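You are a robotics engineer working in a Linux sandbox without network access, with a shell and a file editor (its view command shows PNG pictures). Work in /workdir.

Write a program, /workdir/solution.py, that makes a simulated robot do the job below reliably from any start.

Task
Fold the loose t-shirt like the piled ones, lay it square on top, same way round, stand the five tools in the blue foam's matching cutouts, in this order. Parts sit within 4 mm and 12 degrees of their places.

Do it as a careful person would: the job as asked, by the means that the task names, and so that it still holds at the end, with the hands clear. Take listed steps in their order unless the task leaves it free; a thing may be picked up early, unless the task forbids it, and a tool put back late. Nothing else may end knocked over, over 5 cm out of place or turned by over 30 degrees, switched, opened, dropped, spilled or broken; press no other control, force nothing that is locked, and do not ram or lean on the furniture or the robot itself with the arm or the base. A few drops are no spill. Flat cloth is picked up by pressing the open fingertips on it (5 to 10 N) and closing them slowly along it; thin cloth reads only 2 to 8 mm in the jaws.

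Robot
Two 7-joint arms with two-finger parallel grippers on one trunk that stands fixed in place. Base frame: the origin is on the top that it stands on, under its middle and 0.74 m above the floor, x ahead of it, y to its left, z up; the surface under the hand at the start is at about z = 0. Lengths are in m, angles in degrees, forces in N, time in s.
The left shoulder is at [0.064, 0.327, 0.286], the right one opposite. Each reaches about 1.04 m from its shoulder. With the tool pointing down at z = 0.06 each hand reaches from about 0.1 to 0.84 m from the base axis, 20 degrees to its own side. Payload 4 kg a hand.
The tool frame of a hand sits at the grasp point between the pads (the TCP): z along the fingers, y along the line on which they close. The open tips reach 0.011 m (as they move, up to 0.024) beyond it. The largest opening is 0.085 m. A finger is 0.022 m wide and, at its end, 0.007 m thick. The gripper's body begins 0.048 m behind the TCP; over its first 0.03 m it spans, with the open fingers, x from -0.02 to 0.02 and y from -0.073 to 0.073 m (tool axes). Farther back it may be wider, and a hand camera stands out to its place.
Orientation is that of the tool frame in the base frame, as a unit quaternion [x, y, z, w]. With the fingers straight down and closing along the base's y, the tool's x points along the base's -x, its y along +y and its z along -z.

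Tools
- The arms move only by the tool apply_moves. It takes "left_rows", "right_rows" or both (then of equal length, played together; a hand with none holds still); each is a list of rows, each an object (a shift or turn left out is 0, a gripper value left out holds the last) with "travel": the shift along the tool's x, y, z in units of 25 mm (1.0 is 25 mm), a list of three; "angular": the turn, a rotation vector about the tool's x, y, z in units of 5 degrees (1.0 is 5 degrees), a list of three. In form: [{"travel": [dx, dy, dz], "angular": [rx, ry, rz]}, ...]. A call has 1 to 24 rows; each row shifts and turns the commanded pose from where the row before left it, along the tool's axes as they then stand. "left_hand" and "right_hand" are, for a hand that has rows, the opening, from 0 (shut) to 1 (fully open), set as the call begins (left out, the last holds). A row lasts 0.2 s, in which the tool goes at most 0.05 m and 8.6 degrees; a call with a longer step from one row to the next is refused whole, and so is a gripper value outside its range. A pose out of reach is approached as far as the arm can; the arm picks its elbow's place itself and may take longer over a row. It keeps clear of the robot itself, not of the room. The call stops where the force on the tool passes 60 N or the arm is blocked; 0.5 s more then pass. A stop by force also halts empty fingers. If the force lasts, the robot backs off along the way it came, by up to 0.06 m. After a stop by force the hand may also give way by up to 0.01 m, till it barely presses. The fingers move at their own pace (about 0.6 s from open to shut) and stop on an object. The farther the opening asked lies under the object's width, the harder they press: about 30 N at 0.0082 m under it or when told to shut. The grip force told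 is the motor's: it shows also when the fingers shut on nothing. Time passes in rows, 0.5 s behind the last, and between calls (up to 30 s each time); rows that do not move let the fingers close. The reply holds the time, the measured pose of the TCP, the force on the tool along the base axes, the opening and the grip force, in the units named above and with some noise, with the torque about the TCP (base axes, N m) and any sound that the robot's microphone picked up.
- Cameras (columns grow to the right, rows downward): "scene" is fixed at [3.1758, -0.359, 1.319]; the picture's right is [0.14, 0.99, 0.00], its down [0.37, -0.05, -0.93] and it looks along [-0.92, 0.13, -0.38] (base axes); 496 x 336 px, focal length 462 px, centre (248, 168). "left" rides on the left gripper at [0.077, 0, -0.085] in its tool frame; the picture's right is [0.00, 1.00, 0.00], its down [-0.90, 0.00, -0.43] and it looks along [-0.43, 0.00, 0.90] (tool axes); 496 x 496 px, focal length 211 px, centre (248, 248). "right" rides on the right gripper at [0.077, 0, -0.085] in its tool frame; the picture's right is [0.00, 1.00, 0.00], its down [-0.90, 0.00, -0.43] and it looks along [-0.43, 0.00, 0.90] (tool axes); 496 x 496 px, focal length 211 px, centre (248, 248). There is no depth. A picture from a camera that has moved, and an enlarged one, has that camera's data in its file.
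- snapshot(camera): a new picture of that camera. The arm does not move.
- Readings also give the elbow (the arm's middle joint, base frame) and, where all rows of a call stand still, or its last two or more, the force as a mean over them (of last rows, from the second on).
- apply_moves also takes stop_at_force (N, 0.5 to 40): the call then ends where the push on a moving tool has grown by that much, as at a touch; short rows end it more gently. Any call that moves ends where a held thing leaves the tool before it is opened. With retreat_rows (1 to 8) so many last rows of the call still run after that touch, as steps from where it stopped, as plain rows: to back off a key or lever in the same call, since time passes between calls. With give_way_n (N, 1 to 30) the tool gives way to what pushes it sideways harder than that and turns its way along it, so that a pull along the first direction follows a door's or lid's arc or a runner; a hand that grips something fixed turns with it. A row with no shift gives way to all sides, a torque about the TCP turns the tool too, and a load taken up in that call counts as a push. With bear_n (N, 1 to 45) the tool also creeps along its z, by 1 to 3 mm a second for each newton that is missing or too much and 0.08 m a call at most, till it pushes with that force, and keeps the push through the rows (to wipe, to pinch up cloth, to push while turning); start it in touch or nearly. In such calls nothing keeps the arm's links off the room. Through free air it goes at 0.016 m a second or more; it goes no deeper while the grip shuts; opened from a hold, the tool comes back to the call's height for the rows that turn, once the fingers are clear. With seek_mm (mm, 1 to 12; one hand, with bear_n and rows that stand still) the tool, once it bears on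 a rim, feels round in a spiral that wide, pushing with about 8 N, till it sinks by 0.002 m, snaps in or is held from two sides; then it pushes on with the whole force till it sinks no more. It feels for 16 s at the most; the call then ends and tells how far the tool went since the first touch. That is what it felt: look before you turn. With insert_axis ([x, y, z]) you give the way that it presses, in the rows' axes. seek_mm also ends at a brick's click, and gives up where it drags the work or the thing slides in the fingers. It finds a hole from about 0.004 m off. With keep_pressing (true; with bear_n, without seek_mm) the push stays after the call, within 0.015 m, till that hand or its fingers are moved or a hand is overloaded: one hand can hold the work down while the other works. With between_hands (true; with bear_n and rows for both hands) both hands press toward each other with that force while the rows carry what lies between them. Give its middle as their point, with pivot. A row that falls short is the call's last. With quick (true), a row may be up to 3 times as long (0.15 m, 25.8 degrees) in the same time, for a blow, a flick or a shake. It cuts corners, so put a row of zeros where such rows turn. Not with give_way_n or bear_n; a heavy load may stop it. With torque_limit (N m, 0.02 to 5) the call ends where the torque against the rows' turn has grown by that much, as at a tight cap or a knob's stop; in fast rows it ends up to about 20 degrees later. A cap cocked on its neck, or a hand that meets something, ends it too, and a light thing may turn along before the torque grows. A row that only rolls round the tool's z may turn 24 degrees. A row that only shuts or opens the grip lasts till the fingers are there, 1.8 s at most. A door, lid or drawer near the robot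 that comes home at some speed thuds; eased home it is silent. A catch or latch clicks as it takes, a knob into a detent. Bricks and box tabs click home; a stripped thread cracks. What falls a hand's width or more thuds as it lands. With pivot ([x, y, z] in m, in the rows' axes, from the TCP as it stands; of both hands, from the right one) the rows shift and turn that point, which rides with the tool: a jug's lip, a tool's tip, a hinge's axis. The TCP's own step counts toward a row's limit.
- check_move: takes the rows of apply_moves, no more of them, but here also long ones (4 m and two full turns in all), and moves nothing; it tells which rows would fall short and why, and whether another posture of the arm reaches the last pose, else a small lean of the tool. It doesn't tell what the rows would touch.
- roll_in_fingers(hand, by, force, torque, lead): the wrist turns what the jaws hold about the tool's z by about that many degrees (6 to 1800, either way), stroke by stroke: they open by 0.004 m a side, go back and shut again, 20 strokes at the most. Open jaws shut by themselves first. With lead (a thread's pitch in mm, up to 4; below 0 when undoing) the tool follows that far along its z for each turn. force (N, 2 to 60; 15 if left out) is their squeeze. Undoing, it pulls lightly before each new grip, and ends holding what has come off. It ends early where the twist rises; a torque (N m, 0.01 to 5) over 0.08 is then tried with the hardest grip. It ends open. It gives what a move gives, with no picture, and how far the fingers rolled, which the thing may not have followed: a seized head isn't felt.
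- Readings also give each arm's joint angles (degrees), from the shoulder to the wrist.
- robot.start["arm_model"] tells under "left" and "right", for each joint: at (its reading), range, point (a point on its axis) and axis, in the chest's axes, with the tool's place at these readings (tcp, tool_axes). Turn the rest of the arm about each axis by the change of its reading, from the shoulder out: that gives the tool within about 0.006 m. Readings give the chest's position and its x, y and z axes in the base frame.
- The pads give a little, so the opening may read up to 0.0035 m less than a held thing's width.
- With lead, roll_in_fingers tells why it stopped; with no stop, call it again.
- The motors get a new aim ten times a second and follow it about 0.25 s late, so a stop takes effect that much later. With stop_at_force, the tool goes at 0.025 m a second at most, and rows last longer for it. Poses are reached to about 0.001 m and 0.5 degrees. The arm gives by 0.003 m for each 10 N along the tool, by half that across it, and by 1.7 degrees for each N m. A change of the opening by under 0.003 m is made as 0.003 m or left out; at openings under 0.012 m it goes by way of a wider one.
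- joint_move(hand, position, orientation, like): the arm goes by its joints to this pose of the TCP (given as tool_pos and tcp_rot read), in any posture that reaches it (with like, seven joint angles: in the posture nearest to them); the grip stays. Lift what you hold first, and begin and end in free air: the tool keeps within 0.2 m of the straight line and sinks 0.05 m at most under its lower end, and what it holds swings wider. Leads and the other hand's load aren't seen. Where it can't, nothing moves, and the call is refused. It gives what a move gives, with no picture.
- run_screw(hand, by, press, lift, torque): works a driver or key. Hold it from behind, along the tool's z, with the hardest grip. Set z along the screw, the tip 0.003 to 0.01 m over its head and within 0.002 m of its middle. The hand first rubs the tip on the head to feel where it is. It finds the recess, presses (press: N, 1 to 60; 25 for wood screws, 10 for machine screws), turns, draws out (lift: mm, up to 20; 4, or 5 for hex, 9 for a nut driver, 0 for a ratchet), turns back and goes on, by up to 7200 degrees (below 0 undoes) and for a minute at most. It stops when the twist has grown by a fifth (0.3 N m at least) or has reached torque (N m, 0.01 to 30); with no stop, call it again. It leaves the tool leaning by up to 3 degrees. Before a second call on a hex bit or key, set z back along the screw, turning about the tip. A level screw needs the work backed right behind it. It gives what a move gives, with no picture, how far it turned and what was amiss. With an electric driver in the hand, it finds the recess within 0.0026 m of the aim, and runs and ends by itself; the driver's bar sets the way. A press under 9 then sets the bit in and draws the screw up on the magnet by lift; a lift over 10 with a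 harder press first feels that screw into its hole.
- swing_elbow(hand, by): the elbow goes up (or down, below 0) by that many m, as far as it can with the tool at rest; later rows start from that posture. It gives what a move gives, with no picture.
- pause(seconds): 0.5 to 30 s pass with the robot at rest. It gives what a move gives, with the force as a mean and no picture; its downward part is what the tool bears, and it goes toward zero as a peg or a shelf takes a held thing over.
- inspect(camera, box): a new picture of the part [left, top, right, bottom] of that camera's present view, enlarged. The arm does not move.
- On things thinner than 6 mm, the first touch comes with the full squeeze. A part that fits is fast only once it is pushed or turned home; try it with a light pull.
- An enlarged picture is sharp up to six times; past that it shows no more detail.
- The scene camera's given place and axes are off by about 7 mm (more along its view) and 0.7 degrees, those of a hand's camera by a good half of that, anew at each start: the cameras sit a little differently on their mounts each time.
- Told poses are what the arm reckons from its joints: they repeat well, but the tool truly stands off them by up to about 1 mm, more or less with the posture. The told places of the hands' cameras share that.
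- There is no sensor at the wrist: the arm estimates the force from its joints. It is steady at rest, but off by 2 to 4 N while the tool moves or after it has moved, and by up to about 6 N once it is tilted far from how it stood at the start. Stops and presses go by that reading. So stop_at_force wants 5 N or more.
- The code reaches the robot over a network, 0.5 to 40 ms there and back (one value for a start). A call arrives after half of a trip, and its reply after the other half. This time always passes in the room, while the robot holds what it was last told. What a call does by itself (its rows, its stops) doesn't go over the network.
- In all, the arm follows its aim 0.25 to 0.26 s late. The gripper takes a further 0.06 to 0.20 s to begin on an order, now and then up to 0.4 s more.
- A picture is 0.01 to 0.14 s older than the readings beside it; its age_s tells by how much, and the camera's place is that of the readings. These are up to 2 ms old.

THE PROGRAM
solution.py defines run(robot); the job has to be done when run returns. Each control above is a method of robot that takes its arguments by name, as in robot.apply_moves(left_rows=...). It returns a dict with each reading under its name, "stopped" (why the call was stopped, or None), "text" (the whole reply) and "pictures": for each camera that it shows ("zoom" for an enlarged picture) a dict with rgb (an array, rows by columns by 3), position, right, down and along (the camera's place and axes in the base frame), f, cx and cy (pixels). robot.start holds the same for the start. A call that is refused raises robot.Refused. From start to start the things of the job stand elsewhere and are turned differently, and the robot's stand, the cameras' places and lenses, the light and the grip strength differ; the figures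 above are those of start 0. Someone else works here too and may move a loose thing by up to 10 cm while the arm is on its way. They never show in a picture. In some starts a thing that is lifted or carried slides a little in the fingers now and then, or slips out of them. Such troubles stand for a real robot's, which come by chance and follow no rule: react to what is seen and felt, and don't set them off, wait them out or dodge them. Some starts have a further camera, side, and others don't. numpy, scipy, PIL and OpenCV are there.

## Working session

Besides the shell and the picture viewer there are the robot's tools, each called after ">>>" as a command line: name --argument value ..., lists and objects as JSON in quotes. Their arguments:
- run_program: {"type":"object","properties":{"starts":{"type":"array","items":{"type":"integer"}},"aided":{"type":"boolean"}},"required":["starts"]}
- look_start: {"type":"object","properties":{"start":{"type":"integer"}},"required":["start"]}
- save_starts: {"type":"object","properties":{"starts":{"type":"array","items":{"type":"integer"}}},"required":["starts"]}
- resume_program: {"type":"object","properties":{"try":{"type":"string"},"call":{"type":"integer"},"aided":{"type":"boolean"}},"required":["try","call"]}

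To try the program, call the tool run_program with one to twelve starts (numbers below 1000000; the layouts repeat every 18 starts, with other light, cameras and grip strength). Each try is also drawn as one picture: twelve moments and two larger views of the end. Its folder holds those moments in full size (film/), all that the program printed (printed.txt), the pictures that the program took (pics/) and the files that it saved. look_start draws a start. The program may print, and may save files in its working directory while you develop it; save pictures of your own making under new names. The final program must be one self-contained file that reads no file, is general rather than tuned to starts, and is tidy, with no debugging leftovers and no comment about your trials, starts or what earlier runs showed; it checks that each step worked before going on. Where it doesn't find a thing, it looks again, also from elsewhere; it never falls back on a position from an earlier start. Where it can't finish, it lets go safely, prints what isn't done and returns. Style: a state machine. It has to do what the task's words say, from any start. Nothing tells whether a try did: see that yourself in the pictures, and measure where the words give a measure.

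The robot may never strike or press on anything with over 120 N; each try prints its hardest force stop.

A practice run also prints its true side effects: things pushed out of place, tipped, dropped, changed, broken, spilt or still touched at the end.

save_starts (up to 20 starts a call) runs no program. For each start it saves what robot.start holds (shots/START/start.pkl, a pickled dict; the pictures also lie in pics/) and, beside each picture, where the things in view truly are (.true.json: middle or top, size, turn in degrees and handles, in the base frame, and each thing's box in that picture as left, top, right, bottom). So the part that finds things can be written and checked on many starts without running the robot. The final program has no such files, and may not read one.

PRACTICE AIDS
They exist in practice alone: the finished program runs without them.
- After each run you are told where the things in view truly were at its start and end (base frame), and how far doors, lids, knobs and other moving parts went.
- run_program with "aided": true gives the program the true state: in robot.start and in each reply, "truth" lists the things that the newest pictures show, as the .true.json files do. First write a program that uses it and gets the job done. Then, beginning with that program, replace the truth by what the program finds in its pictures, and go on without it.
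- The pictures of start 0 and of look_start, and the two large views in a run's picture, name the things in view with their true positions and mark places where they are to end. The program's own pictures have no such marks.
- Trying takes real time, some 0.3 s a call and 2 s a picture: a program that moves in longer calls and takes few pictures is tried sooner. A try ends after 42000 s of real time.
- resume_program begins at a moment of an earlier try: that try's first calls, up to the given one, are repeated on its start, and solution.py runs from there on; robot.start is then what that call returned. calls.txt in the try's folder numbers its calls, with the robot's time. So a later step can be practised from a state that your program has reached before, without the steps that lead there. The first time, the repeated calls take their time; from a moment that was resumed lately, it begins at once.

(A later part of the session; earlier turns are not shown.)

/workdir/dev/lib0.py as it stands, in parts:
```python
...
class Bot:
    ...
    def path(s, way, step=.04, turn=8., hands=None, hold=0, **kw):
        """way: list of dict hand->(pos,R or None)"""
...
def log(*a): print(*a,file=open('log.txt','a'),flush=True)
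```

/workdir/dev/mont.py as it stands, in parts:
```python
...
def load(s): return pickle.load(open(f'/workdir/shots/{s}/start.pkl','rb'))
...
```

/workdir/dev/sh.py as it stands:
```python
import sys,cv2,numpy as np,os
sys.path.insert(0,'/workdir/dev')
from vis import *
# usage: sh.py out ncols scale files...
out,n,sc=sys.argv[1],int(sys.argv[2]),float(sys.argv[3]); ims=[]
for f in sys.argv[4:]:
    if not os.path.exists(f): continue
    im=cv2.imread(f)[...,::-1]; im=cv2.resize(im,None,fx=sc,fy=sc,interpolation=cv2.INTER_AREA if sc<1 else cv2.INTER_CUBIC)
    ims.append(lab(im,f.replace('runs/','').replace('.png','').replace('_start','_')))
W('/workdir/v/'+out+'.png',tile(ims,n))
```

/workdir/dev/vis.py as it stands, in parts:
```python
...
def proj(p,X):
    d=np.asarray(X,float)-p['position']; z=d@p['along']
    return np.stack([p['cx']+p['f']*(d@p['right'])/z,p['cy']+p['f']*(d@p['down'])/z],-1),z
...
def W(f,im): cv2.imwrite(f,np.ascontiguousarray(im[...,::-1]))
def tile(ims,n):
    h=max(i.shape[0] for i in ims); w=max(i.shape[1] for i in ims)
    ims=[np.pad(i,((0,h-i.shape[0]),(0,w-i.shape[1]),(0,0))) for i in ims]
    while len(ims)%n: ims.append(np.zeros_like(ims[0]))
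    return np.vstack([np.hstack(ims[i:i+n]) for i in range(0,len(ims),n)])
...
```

View /workdir/runs/013_start14/film.png

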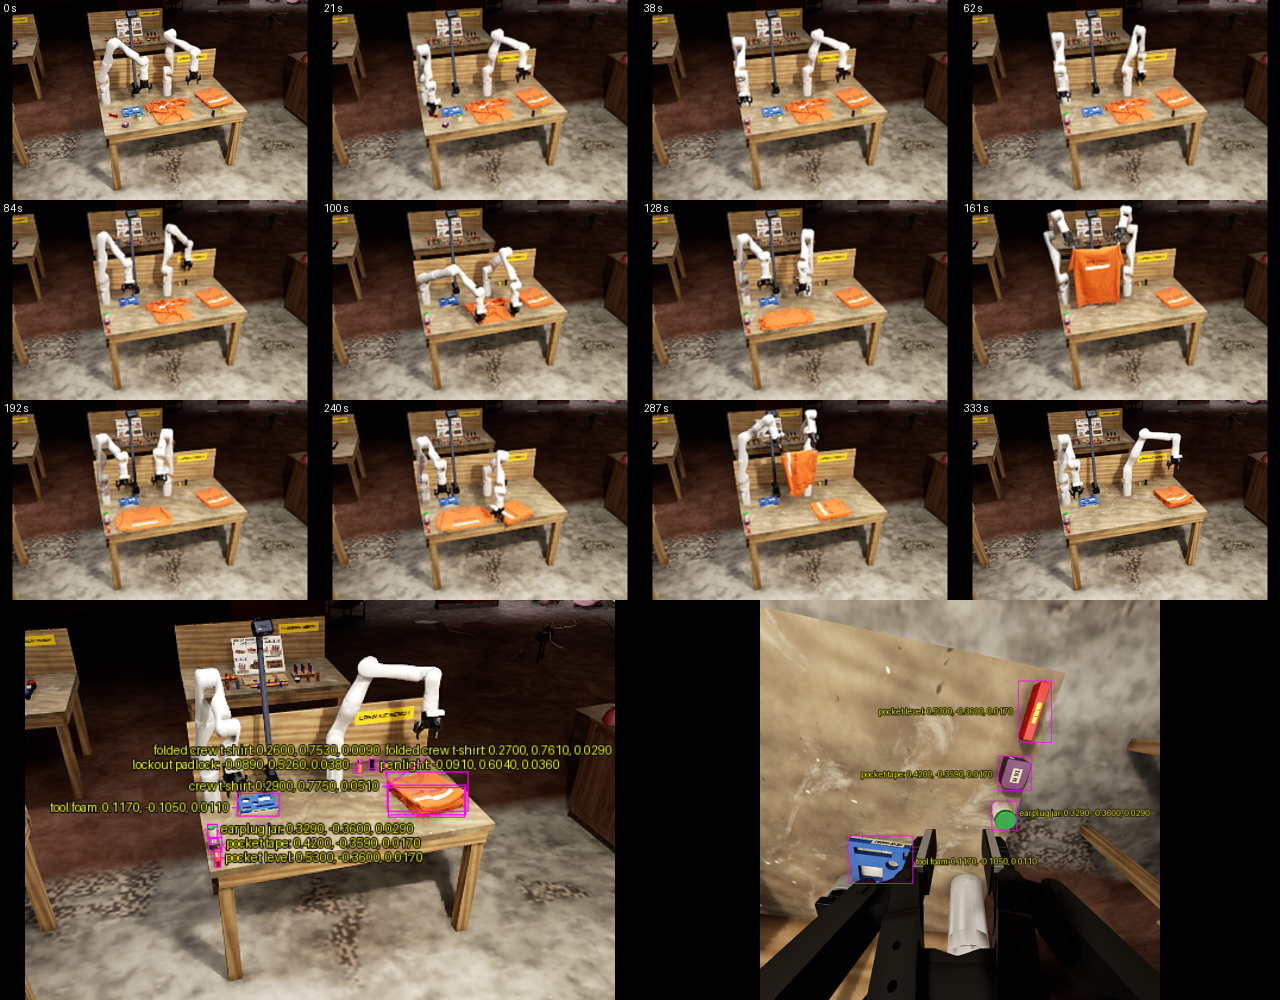

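```bash
cd /workdir; cat > fin/a_base.py <<'E'
"""Fold the loose t-shirt onto its pile, then stand the five tools in the foam's cutouts.

The shirt is folded in the air, in three two-handed drapes: by the hem to spread its shoulders,
by the shoulders to halve it, and by one side edge to fold the sides under while it goes down on
the pile. That needs a clear table and the pile within reach of both hands, so tools, foam and
pile are moved first, and foam and pile are put back afterwards. Everything is found with the
hand cameras. Lengths are in m and angles in degrees; the class Job holds the state machine.
"""
from dataclasses import dataclass

import cv2
import numpy as np
from scipy.optimize import least_squares, minimize
from scipy.spatial.transform import Rotation

HANDS = ('left', 'right')
SIDE = {'left': 1, 'right': -1}
X, Y, Z = np.eye(3)
TABLE = (-0.17, 0.60, -0.40, 1.00)      # regions are (x from, x to, y from, y to)


class Setback(Exception):
    """A step did not work as it should."""


# ---------------------------------------------------------------------------------- geometry

def vec(x, y, z=0.0):
    return np.array([x, y, z], float)


def at_height(point, z):
    return vec(point[0], point[1], z)


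def heading(angle):
    return vec(np.cos(np.radians(angle)), np.sin(np.radians(angle)))


def angle_of(v):
    return np.degrees(np.arctan2(v[1], v[0]))


def apart(a, b):
    """Distance on the table."""
    return np.hypot(a[0] - b[0], a[1] - b[1])


def wrap(angle, period=360):
    return (angle + period / 2) % period - period / 2


def turn(rotation_vector):
    return Rotation.from_rotvec(rotation_vector, degrees=True).as_matrix()


def turn_between(a, b):
    """The rotation vector from axes a to axes b, in a's axes."""
    return Rotation.from_matrix(a.T @ b).as_rotvec(degrees=True)


def around(point, half):
    return point[0] - half, point[0] + half, point[1] - half, point[1] + half


def inside(point, region, margin=0.0):
    x, y = point[..., 0], point[..., 1]
    return ((x > region[0] + margin) & (x < region[1] - margin)
            & (y > region[2] + margin) & (y < region[3] - margin))


def block(xs, ys, zs):
    return np.array([[x, y, z] for x in xs for y in ys for z in zs])


def prism(length, width, corner, low, high):
    """Corners of an upright prism with rounded edges; a cylinder if corner is half the width."""
    rim = np.array([heading(a)[:2] for a in np.arange(7.5, 360, 15)])
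    rim = np.sign(rim) * (np.array([length, width]) / 2 - corner) + rim * corner
    return np.array([[x, y, z] for x, y in rim for z in (low, high)])


def fingertip_reach(gap):
    """How far the fingertips reach beyond the TCP at this opening."""
    return np.sqrt(0.05706 ** 2 - (gap / 2 - 0.005) ** 2) - 0.032


E
cat > fin/b_view.py <<'E'
# ---------------------------------------------------------------------------------- pictures

# Tests on r = log(red / green) and b = log(blue / green), both zero on the table, and brightness v.
COLOURS = {
    'cloth': lambda r, b, v: (r - b / 2 > 0.38) & (r > 0.15) & (b < 0.02),
    'red': lambda r, b, v: (r > 0.3) & (b > -0.32) & (b < 0.3) & (v > 70),
    'purple': lambda r, b, v: (r > 0.04) & (b > 0.27) & (r + b > 0.45),
    'green': lambda r, b, v: (r < -0.3) & (b < 0.22),
    'yellow': lambda r, b, v: (b < -0.36) & (r < 0.3) & (r > -0.35) & (v > 70),
    'blue': lambda r, b, v: (r < -0.25) & (b > 0.35),
    'black': lambda r, b, v: (v < 62) & (r < 0.5) & (r > -0.35),
    'white': lambda r, b, v: (b > 0.09) & (b < 0.42) & (abs(r + 0.08) < 0.16) & (v > 62),
}


def colour_mask(tones, *names):
    return np.any([COLOURS[name](*np.moveaxis(tones, -1, 0)) for name in names], axis=0)


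def chroma(rgb):
    return np.log((rgb[..., ::2] + 8) / (rgb[..., 1:2] + 8))


def closed(mask, size):
    disc = cv2.getStructuringElement(cv2.MORPH_ELLIPSE, (int(size) | 1,) * 2)
    return cv2.morphologyEx(mask.astype(np.uint8), cv2.MORPH_CLOSE, disc) > 0


def opened(mask, size):
    return ~closed(~mask, size)


def outlines(mask):
    """Outer contours of a mask's patches, the largest first."""
    found = cv2.findContours(mask.astype(np.uint8), cv2.RETR_EXTERNAL, cv2.CHAIN_APPROX_NONE)[0]
    return sorted(found, key=cv2.contourArea, reverse=True)


def paint_hull(canvas, pixels, value):
    hull = cv2.convexHull(np.round(np.clip(pixels, -2e4, 2e4) * 16).astype(np.int32))
    cv2.fillConvexPoly(canvas, hull, value, cv2.LINE_8, 4)


class View:
    """A hand camera's picture, placed in the base frame."""

    def __init__(self, picture, tcp, axes, gap, mount, tint):
        self.rgb = np.asarray(picture['rgb'], np.float32)
        self.focal = picture['f']
        self.middle = np.array([picture['cx'], picture['cy']]) - 0.5
        told = np.array([picture['right'], picture['down'], picture['along']]).T
        self.told = np.array(picture['position']), Rotation.from_matrix(told).as_matrix()
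        self.remount(mount)
        self.clear = self.past_the_hand(tcp, axes, gap)
        self.retint(tint)

    def remount(self, mount):
        """Corrects the told place by a shift and a turn in the camera's own axes."""
        position, axes = self.told
        self.position, self.axes = position + axes @ mount[:3], axes @ turn(mount[3:])

    def retint(self, tint):
        smooth = cv2.GaussianBlur(self.rgb, (0, 0), 0.5 + self.focal / 1000)
        self.tones = np.dstack([chroma(smooth) - tint, smooth.max(axis=2)]).astype(np.float32)

    def past_the_hand(self, tcp, axes, gap):
        """The pixels that the hand itself doesn't hide."""
        half, tip = gap / 2, fingertip_reach(gap)
        pad = block((-0.013, 0.013), (half - 0.002, half + 0.013), (tip + 0.003, -0.05))
        links = np.vstack([block((-0.02, 0.021), (half, half + 0.024), (tip - 0.04,)),
                           block((-0.02, 0.024), (0.005, 0.08), (-0.055, -0.085))])
        palm = block((-0.035, 0.04), (-0.06, 0.06), (-0.047, -0.085))
        canvas = np.ones(self.rgb.shape[:2], np.uint8)
        for part in (pad, links, pad * (1, -1, 1), links * (1, -1, 1), palm):
            paint_hull(canvas, self.pixels(tcp + part @ axes.T), 0)
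        return canvas > 0

    def pixels(self, points):
        local = (points - self.position) @ self.axes
        return self.middle + self.focal * local[..., :2] / np.maximum(local[..., 2:], 1e-3)

    def points(self, pixels, z):
        """Where the pixels' rays come down to the height z."""
        flat = (np.asarray(pixels, float) - self.middle) / self.focal
        rays = np.concatenate([flat, np.ones_like(flat[..., :1])], axis=-1) @ self.axes.T
        return self.position + rays * (z - self.position[2]) / np.minimum(rays[..., 2:], -1e-3)


class Plan:
    """A level plane as seen from above, put together from views. Rows run along x, columns along y."""

    def __init__(self, views, region, z, cell=0.001):
        self.origin, self.cell = vec(region[0], region[2], z), cell
        x, y = np.meshgrid(np.arange(*region[:2], cell), np.arange(*region[2:], cell), indexing='ij')
        self.grid = np.dstack([x, y, np.full_like(x, z)])
        self.rgb, self.tones = np.zeros((2,) + self.grid.shape, np.float32)
        nearest = np.full(x.shape, np.inf)
        for view in views:
            pixels = view.pixels(self.grid).astype(np.float32)
            distance = np.linalg.norm(self.grid - view.position, axis=2)
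            shown = cv2.remap(view.clear.astype(np.uint8), pixels, None, cv2.INTER_NEAREST) > 0
            better = shown & (distance < nearest)
            nearest[better] = distance[better]
            for mine, its in ((self.rgb, view.rgb), (self.tones, view.tones)):
                mine[better] = cv2.remap(its, pixels, None, cv2.INTER_LINEAR, None, cv2.BORDER_REPLICATE)[better]
        self.seen = np.isfinite(nearest)

    def mask(self, *colours):
        return colour_mask(self.tones, *colours) & self.seen

    def points(self, contour):
        columns, rows = np.reshape(contour, (-1, 2)).T
        return self.origin + self.cell * np.column_stack([rows, columns, np.zeros(len(rows))])

    def filled(self, contour):
        return cv2.drawContours(np.zeros(self.seen.shape, np.uint8), [contour], -1, 1, -1) > 0


def table_tint(view):
    """The table's colour in this camera, from a view that shows mostly table."""
    plan = Plan([view], TABLE, 0.0, 0.004)
    rgb = plan.rgb[plan.seen & (plan.rgb.min(axis=2) > 50)]
    tones = chroma(rgb)
    return np.median(tones[(abs(tones - (0.15, -0.25)) < 0.25).all(axis=1)], axis=0)


@dataclass
class Patch:
    """A rectangle on the table; yaw is the heading of its long side."""
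    centre: np.ndarray
    yaw: float
    length: float
    width: float

    def distance(self, points):
        local = abs((points - self.centre) @ turn(Z * self.yaw))[..., :2]
        return np.linalg.norm(np.maximum(local - (self.length / 2, self.width / 2), 0), axis=-1)


def patch_of(points, trim=0.0):
    """The rectangle round an outline; trim leaves out that percentage of it on each side."""
    def spans(yaw):
        return np.percentile((points @ turn(Z * yaw))[:, :2], (trim, 100 - trim), axis=0)

    rough = cv2.minAreaRect(np.float32(points[:, :2] * 1000))[2]
    yaw = min(rough + np.arange(-8, 8.1, 0.25), key=lambda a: np.prod(np.ptp(spans(a), axis=0)))
    size = np.ptp(spans(yaw), axis=0)
    centre = turn(Z * yaw) @ vec(*spans(yaw).mean(axis=0))
    return Patch(centre, wrap(yaw + 90 * (size[1] > size[0]), 180), size.max(), size.min())


# -------------------------------------------------------------------------------------- foam

FOAM_TOP, FOAM_FLOOR = 0.022, 0.008


@dataclass
class Foam:
    outline: Patch
    cutouts: dict       # a Patch for each tool whose cutout shows empty


def find_foam(view):
    rough = Plan([view], TABLE, FOAM_TOP, 0.003)
    patches = outlines(closed(rough.mask('blue'), 3))
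    if not patches or cv2.contourArea(patches[0]) * rough.cell ** 2 < 0.006:
        return None
    plan = Plan([view], around(patch_of(rough.points(patches[0])).centre, 0.14), FOAM_TOP, 0.0004)
    blue = plan.mask('blue')
    blueness, light = plan.rgb[..., 2] - plan.rgb[..., 0], plan.rgb[..., 1]
    sure = opened(blue & (light > 0.6 * np.median(light[blue])), 13).astype(np.float32)
    top = blue
    for value in (blueness, light):     # the walls are blue too, but darker than the top near them
        usual = cv2.blur(value * sure, (41, 41)) / (cv2.blur(sure, (41, 41)) + 1e-6)
        top = top & (value > 0.72 * usual)
    rim = outlines(opened(top, 5))[0]
    foam = Foam(patch_of(plan.points(rim), 2), {})
    for contour in outlines(opened(plan.filled(rim) & ~top, 9)):
        hole = patch_of(plan.points(contour), 4)
        for tool in TOOLS:
            play = np.array([hole.length, hole.width]) - tool.size[:2]
            if (play > -0.001).all() and (play < 0.008).all():
                if tool.round:
                    hole.centre = at_height(plan.grid[plan.filled(contour)].mean(axis=0), 0)
                foam.cutouts[tool.name] = hole
    return foam


def fit_mount(views, foams):
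    """The camera's error on its mount that makes all views agree about the cutouts, and what is left."""
    names = [t.name for t in TOOLS if all(t.name in foam.cutouts for foam in foams)]
    if len(names) < 3:
        raise Setback('too few cutouts seen')
    pixels = [view.pixels(np.array([at_height(foam.cutouts[n].centre, FOAM_TOP) for n in names]))
              for view, foam in zip(views, foams)]
    usual = np.array([0.004] * 3 + [0.4] * 3)

    def misfit(mount):
        for view in views:
            view.remount(mount)
        places = np.array([view.points(p, FOAM_TOP) for view, p in zip(views, pixels)])[..., :2]
        return np.append((places - places.mean(axis=0)).ravel(), 0.0003 * mount / usual)

    fit = least_squares(misfit, np.zeros(6), x_scale=usual)
    return fit.x, abs(misfit(fit.x)[:-6]).max()


E
cat > /tmp/t1.py <<'E'
import sys,json,glob,os,pickle; sys.path.insert(0,'/workdir/dev')
exec(open('/workdir/fin/a_base.py').read()+open('/workdir/fin/b_view.py').read())
from types import SimpleNamespace as NS
from vis import W,tile
np.set_printoptions(precision=2,suppress=True,linewidth=150)
TOOLS=[NS(name=n,size=np.array(s),round=s[0]==s[1]) for n,s in (('level',(.09,.018,.034)),('tape',(.06,.05,.034)),('jar',(.044,.044,.057)),('penlight',(.031,.031,.072)),('padlock',(.038,.022,.076)))]
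def V(f,mount=np.zeros(6),tint=np.zeros(2)):
    j=json.load(open(f+'.json')); v=View(pickle.load(open(f+'.pkl','rb')),np.array(j['pos']),np.array(j['rot']),j['gap'],mount,tint); v.truth=j['truth']; return v
ims=[]
for f in ('011_start0/calr0','011_start1/level0_open','011_start1/tape0_open','011_start13/penlight0_open','011_start13/padlock0_shut','013_start13/p3l','013_start13/m2l','011_start7/call0'):
    v=V('runs/'+f); im=v.rgb.copy(); im[~v.clear]=im[~v.clear]*.7+(0,70,0); ims.append(im.astype(np.uint8))
W('v/a.png',tile(ims,4))
for s in (0,1,3,7,13,14):
    d=f'runs/011_start{s}/'; tint=table_tint(V(d+'svr')); vs=[V(d+f'calr{k}',tint=tint) for k in range(4)]; fs=[find_foam(v) for v in vs]
    print(s,tint,[len(f.cutouts) for f in fs]); m,e=fit_mount(vs,fs); print('  mount',m[:3]*1000,m[3:],'err',e*1000)
    for v in vs:
        f=find_foam(v); print('   ',f.outline.centre[:2]*1000,round(f.outline.yaw,1),np.array([f.outline.length,f.outline.width])*1000,*[f"{n[:3]} {np.round(c.centre[:2]*1000,1)} {c.length*1000:.1f}x{c.width*1000:.1f}" for n,c in sorted(f.cutouts.items())])
E
python3 /tmp/t1.py
```

```text
0 [ 0.21 -0.34] [5, 5, 5, 5]
  mount [ 3.67 -1.44  2.05] [ 0.32  0.27 -0.26] err 0.3342539136327871
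    [ 308.51 -104.53] -89.7 [189.66 143.86] jar [ 275.4 -159.5] 44.8x44.2 lev [353.4 -69.1] 94.0x22.4 pad [ 353.8 -164.1] 41.6x26.4 pen [ 317.  -116.7] 34.1x33.6 tap [277.  -59.9] 65.3x54.3
    [ 308.12 -104.74] -89.8 [188.1  143.32] jar [ 275.1 -159.7] 45.7x44.8 lev [353.6 -69.5] 93.2x22.8 pad [ 354.  -164.3] 42.0x26.9 pen [ 316.9 -116.4] 34.0x33.8 tap [277.1 -60.2] 64.5x54.3
    [ 308.5  -104.45] -89.8 [189.19 143.19] jar [ 275.  -159.6] 45.3x44.7 lev [353.4 -69.1] 93.2x22.7 pad [ 353.9 -164.5] 42.4x26.8 pen [ 316.6 -116.3] 34.6x33.9 tap [276.8 -59.9] 64.1x53.7
    [ 308.67 -104.51] -89.8 [189.34 143.74] jar [ 275.3 -159.8] 44.8x44.7 lev [353.7 -69.3] 93.6x22.3 pad [ 354.1 -164.5] 41.6x26.4 pen [ 316.9 -116.6] 34.0x33.6 tap [277.1 -60. ] 64.9x53.9
1 [ 0.13 -0.21] [5, 5, 5, 4]
  mount [ 1.3  -0.62  5.24] [ 0.02 -0.02  0.33] err 0.25831127228420625
    [ 310.34 -104.56] 89.7 [190.97 144.97] jar [ 275.8 -159.5] 45.0x44.7 lev [356.  -69.1] 94.0x22.3 pad [ 355.4 -165.1] 42.0x26.0 pen [ 318.7 -116.4] 33.8x33.8 tap [279.  -58.9] 64.8x54.0
    [ 310.04 -104.15] 89.7 [189.74 143.97] jar [ 275.8 -159.2] 45.0x44.9 lev [356.  -69.5] 94.0x22.4 pad [ 355.2 -164.9] 42.4x26.4 pen [ 318.3 -116.2] 34.0x34.0 tap [278.6 -58.7] 64.4x54.0
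    [ 310.47 -103.81] 89.6 [190.9  144.73] jar [ 276.  -159.3] 45.0x44.8 lev [356.2 -68.9] 94.4x22.6 pad [ 355.6 -164.9] 42.4x26.4 pen [ 318.5 -116.1] 34.7x34.0 tap [278.8 -58.3] 64.4x53.6
    [ 310.3  -103.74] 89.8 [191.5  145.03] jar [ 275.7 -159.3] 44.9x44.9 pad [ 355.3 -165. ] 42.2x26.5 pen [ 318.3 -116.1] 34.0x33.6 tap [278.4 -58.5] 64.8x53.6
3 [ 0.14 -0.28] [5, 5, 5, 5]
  mount [ 2.71 -1.31 -2.38] [-0.4   0.19  0.13] err 0.40262655541867254
    [ 310.5  -104.68] -89.8 [188.75 143.48] jar [ 277.2 -159.3] 44.4x44.1 lev [355.4 -69.4] 93.8x22.0 pad [ 355.4 -164.3] 41.2x26.0 pen [ 318.8 -116.8] 34.0x33.3 tap [279.2 -59.9] 64.4x53.6
    [ 310.4 -104.6] -90.0 [187.6 143.2] jar [ 277.1 -159.2] 45.2x44.6 lev [355.8 -69.6] 92.8x22.8 pad [ 355.8 -164.4] 42.4x26.8 pen [ 318.9 -116.3] 33.8x33.8 tap [279.6 -59.8] 64.4x53.6
    [ 311.1 -104.7] -90.0 [188.4 143.2] jar [ 277.1 -159.4] 45.0x44.1 lev [355.9 -69.7] 92.8x22.4 pad [ 355.9 -164.7] 42.0x26.4 pen [ 318.7 -116.6] 34.4x33.4 tap [279.3 -59.9] 63.6x53.2
    [ 310.7 -104.3] -90.0 [188.4 143.2] jar [ 277.2 -159.2] 44.4x44.1 lev [355.7 -69.5] 93.2x22.0 pad [ 355.7 -164.5] 41.6x26.0 pen [ 318.9 -116.4] 33.7x33.4 tap [279.6 -59.8] 64.6x53.4
7 [ 0.2  -0.33] [5, 5, 5, 5]
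  mount [-0.19  0.78 -6.79] [-0.1  -0.14 -0.09] err 0.21057951257147378
    [ 311.46 -104.39] -89.5 [189.07 143.03] jar [ 278.  -159.4] 44.6x44.4 lev [356. -69.] 94.0x22.4 pad [ 356.5 -164.1] 41.7x25.9 pen [ 319.6 -116.5] 33.7x33.7 tap [279.4 -59.9] 64.4x54.0
    [ 311.09 -104.53] -89.7 [187.66 142.82] jar [ 277.8 -159.6] 45.1x44.9 lev [356.2 -69.5] 93.2x22.6 pad [ 356.8 -164.3] 42.0x26.4 pen [ 319.5 -116.5] 34.2x34.0 tap [279.4 -60.1] 64.0x54.0
    [ 311.22 -104.61] -89.7 [188.85 142.81] jar [ 277.7 -159.7] 45.3x44.6 lev [355.9 -69.3] 92.8x22.4 pad [ 356.4 -164.3] 42.2x26.6 pen [ 319.3 -116.3] 34.2x33.8 tap [279.3 -59.9] 63.6x53.3
    [ 311.35 -104.28] -89.7 [188.89 143.36] jar [ 277.9 -159.8] 44.8x44.6 lev [356.1 -69.3] 93.6x22.0 pad [ 356.5 -164.5] 41.6x26.0 pen [ 319.5 -116.6] 33.7x33.6 tap [279.4 -60.2] 64.4x53.9
13 [ 0.11 -0.22] [5, 5, 5, 4]
  mount [-0.81  2.45 -0.25] [-0.23 -0.07  0.  ] err 0.2013751575858369
    [ 310.39 -104.68] -89.7 [188.91 143.01] jar [ 276.8 -159.7] 44.5x44.5 lev [355.  -69.3] 93.6x22.0 pad [ 355.6 -164.3] 41.2x25.6 pen [ 318.7 -116.6] 33.8x33.6 tap [278.4 -59.7] 64.0x53.6
    [ 310.41 -104.7 ] -89.6 [188.1  142.34] jar [ 276.9 -159.8] 44.8x44.4 lev [355.4 -69.5] 93.2x22.0 pad [ 355.8 -164.3] 42.0x26.0 pen [ 318.6 -116.6] 33.9x33.8 tap [278.4 -59.9] 63.6x53.6
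    [ 310.54 -104.6 ] -89.7 [188.55 142.7 ] jar [ 276.9 -159.7] 44.7x44.4 lev [355.3 -69.5] 93.2x22.0 pad [ 355.7 -164.5] 41.6x26.0 pen [ 318.6 -116.6] 34.0x33.6 tap [278.5 -59.9] 63.6x53.2
    [ 310.62 -104.66] -89.8 [188.58 142.84] jar [ 276.8 -159.7] 44.5x44.5 pad [ 355.6 -164.5] 41.7x25.9 pen [ 318.6 -116.5] 33.6x33.5 tap [278.5 -59.9] 63.6x53.2
14 [ 0.18 -0.3 ] [5, 5, 5, 5]
  mount [ 0.48 -4.57  1.07] [ 0.24 -0.03 -0.19] err 0.23374925857355677
    [ 310.73 -105.06] -89.8 [189.94 144.22] jar [ 276.9 -160.2] 44.8x44.4 lev [355.5 -69.3] 93.6x22.3 pad [ 356.  -164.9] 41.6x25.6 pen [ 318.9 -117. ] 33.8x33.8 tap [278.6 -60.1] 64.8x54.0
    [ 310.62 -105.1 ] -89.8 [188.96 143.77] jar [ 276.9 -160.3] 45.0x44.7 lev [355.8 -69.9] 93.2x22.0 pad [ 356.2 -164.9] 42.4x26.0 pen [ 318.8 -117.1] 34.0x33.6 tap [278.6 -60.3] 64.2x54.0
    [ 310.61 -104.95] -89.7 [189.55 143.88] jar [ 276.7 -160.3] 44.9x44.5 lev [355.5 -69.7] 93.6x22.4 pad [ 356.  -165.1] 42.0x26.4 pen [ 318.5 -117. ] 34.3x33.5 tap [278.5 -60.1] 64.0x53.6
    [ 310.8 -104.9] -90.0 [189.6 144. ] jar [ 277.  -160.4] 44.8x44.5 lev [355.8 -69.7] 93.6x22.0 pad [ 356.2 -165.1] 42.0x26.0 pen [ 318.9 -117.1] 33.8x33.7 tap [278.8 -60.3] 64.4x53.6
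```

View /workdir/v/a.png

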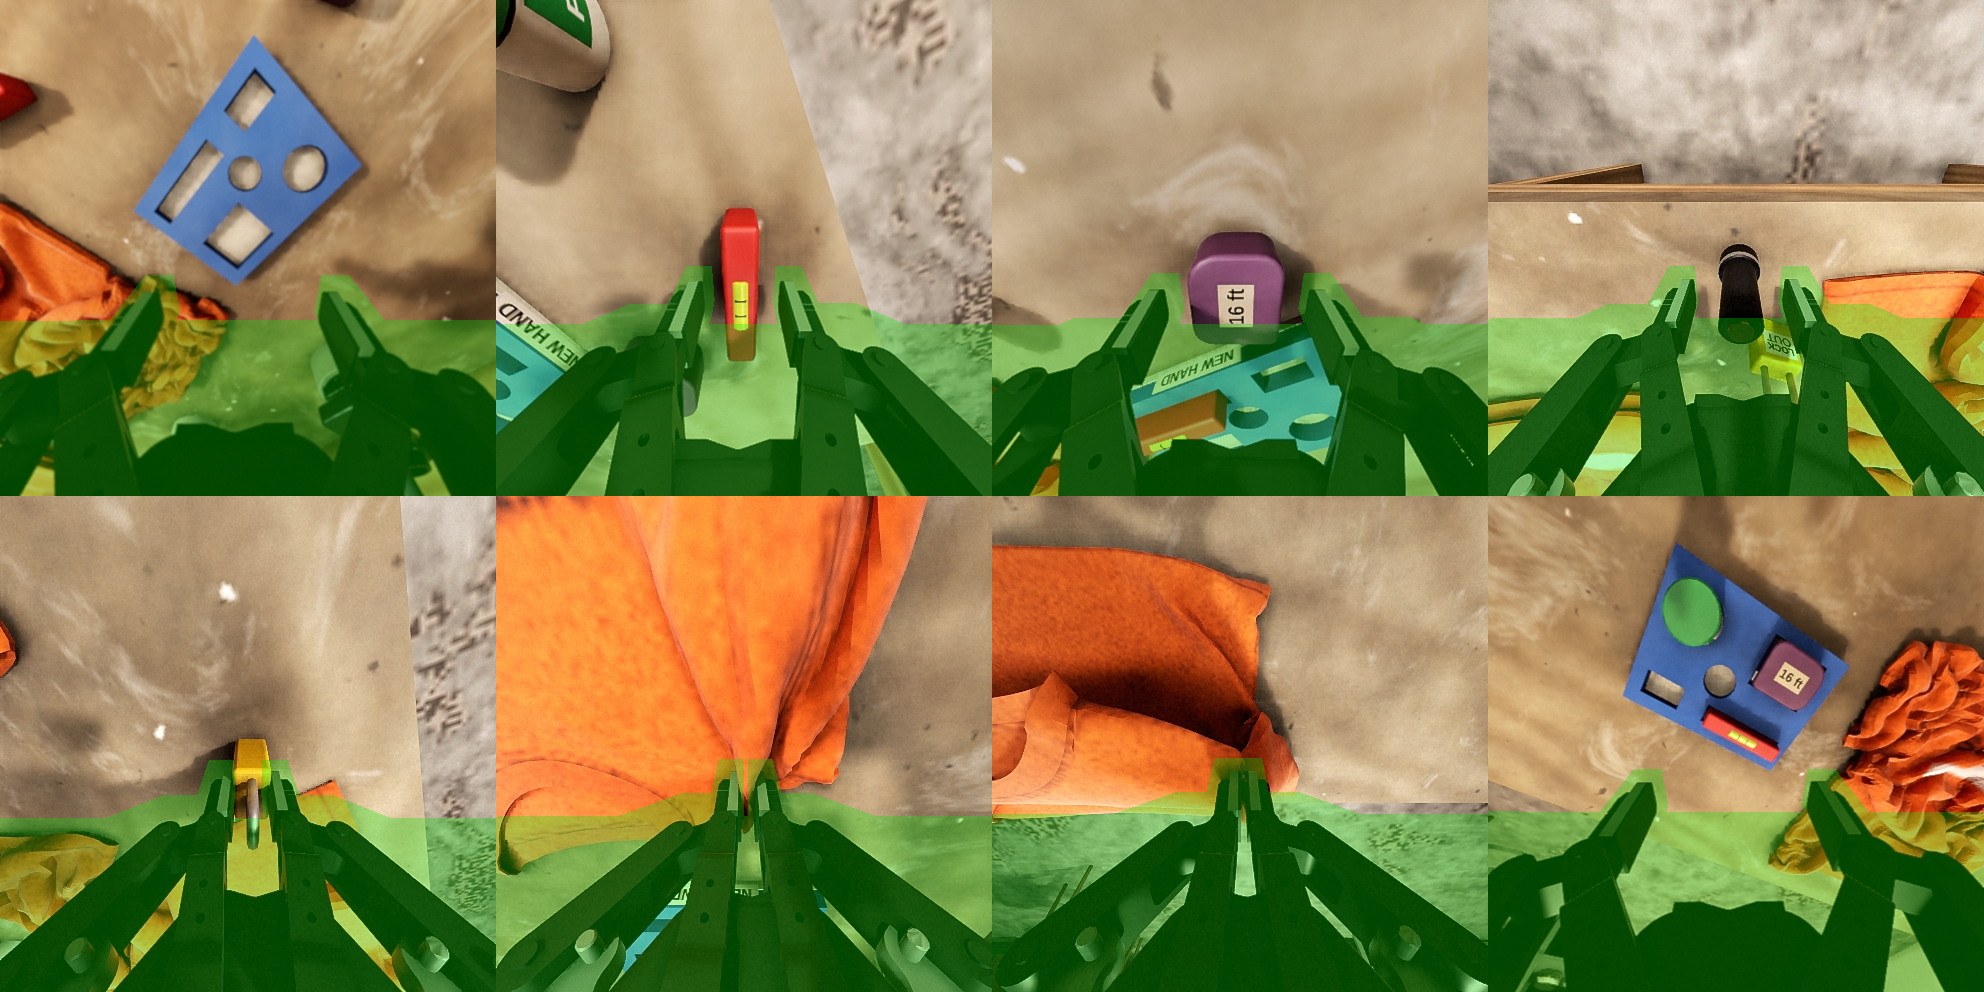

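```bash
cd /workdir; python3 - <<'E'
s=open('fin/b_view.py').read()
a=s.index("        pad = block((-0.013"); b=s.index("        canvas = np.ones")
s=s[:a]+'''        pad = block((-0.013, 0.013), (half - 0.002, half + 0.012), (tip + 0.002, -0.04))
        links = np.vstack([block((0.0, 0.017), (half, half + 0.022), (tip - 0.045,)),
                           block((0.0, 0.02), (0.005, 0.075), (-0.064, -0.085))])
        palm = block((-0.03, 0.014), (-0.05, 0.05), (-0.053, -0.085))
'''+s[b:]
open('fin/b_view.py','w').write(s)
E
sed -i 's/^for s in (0,1,3,7,13,14):/for s in ():/' /tmp/t1.py; python3 /tmp/t1.py; python3 dev/sh.py c 4 1.0 runs/011_start0/penlight0_{zoom,over}.png runs/011_start13/padlock0_{zoom,over}.png runs/011_start{1,13}/fulll.png runs/011_start{7,14}/penlight0_done.png
```

```text
(no output)
```

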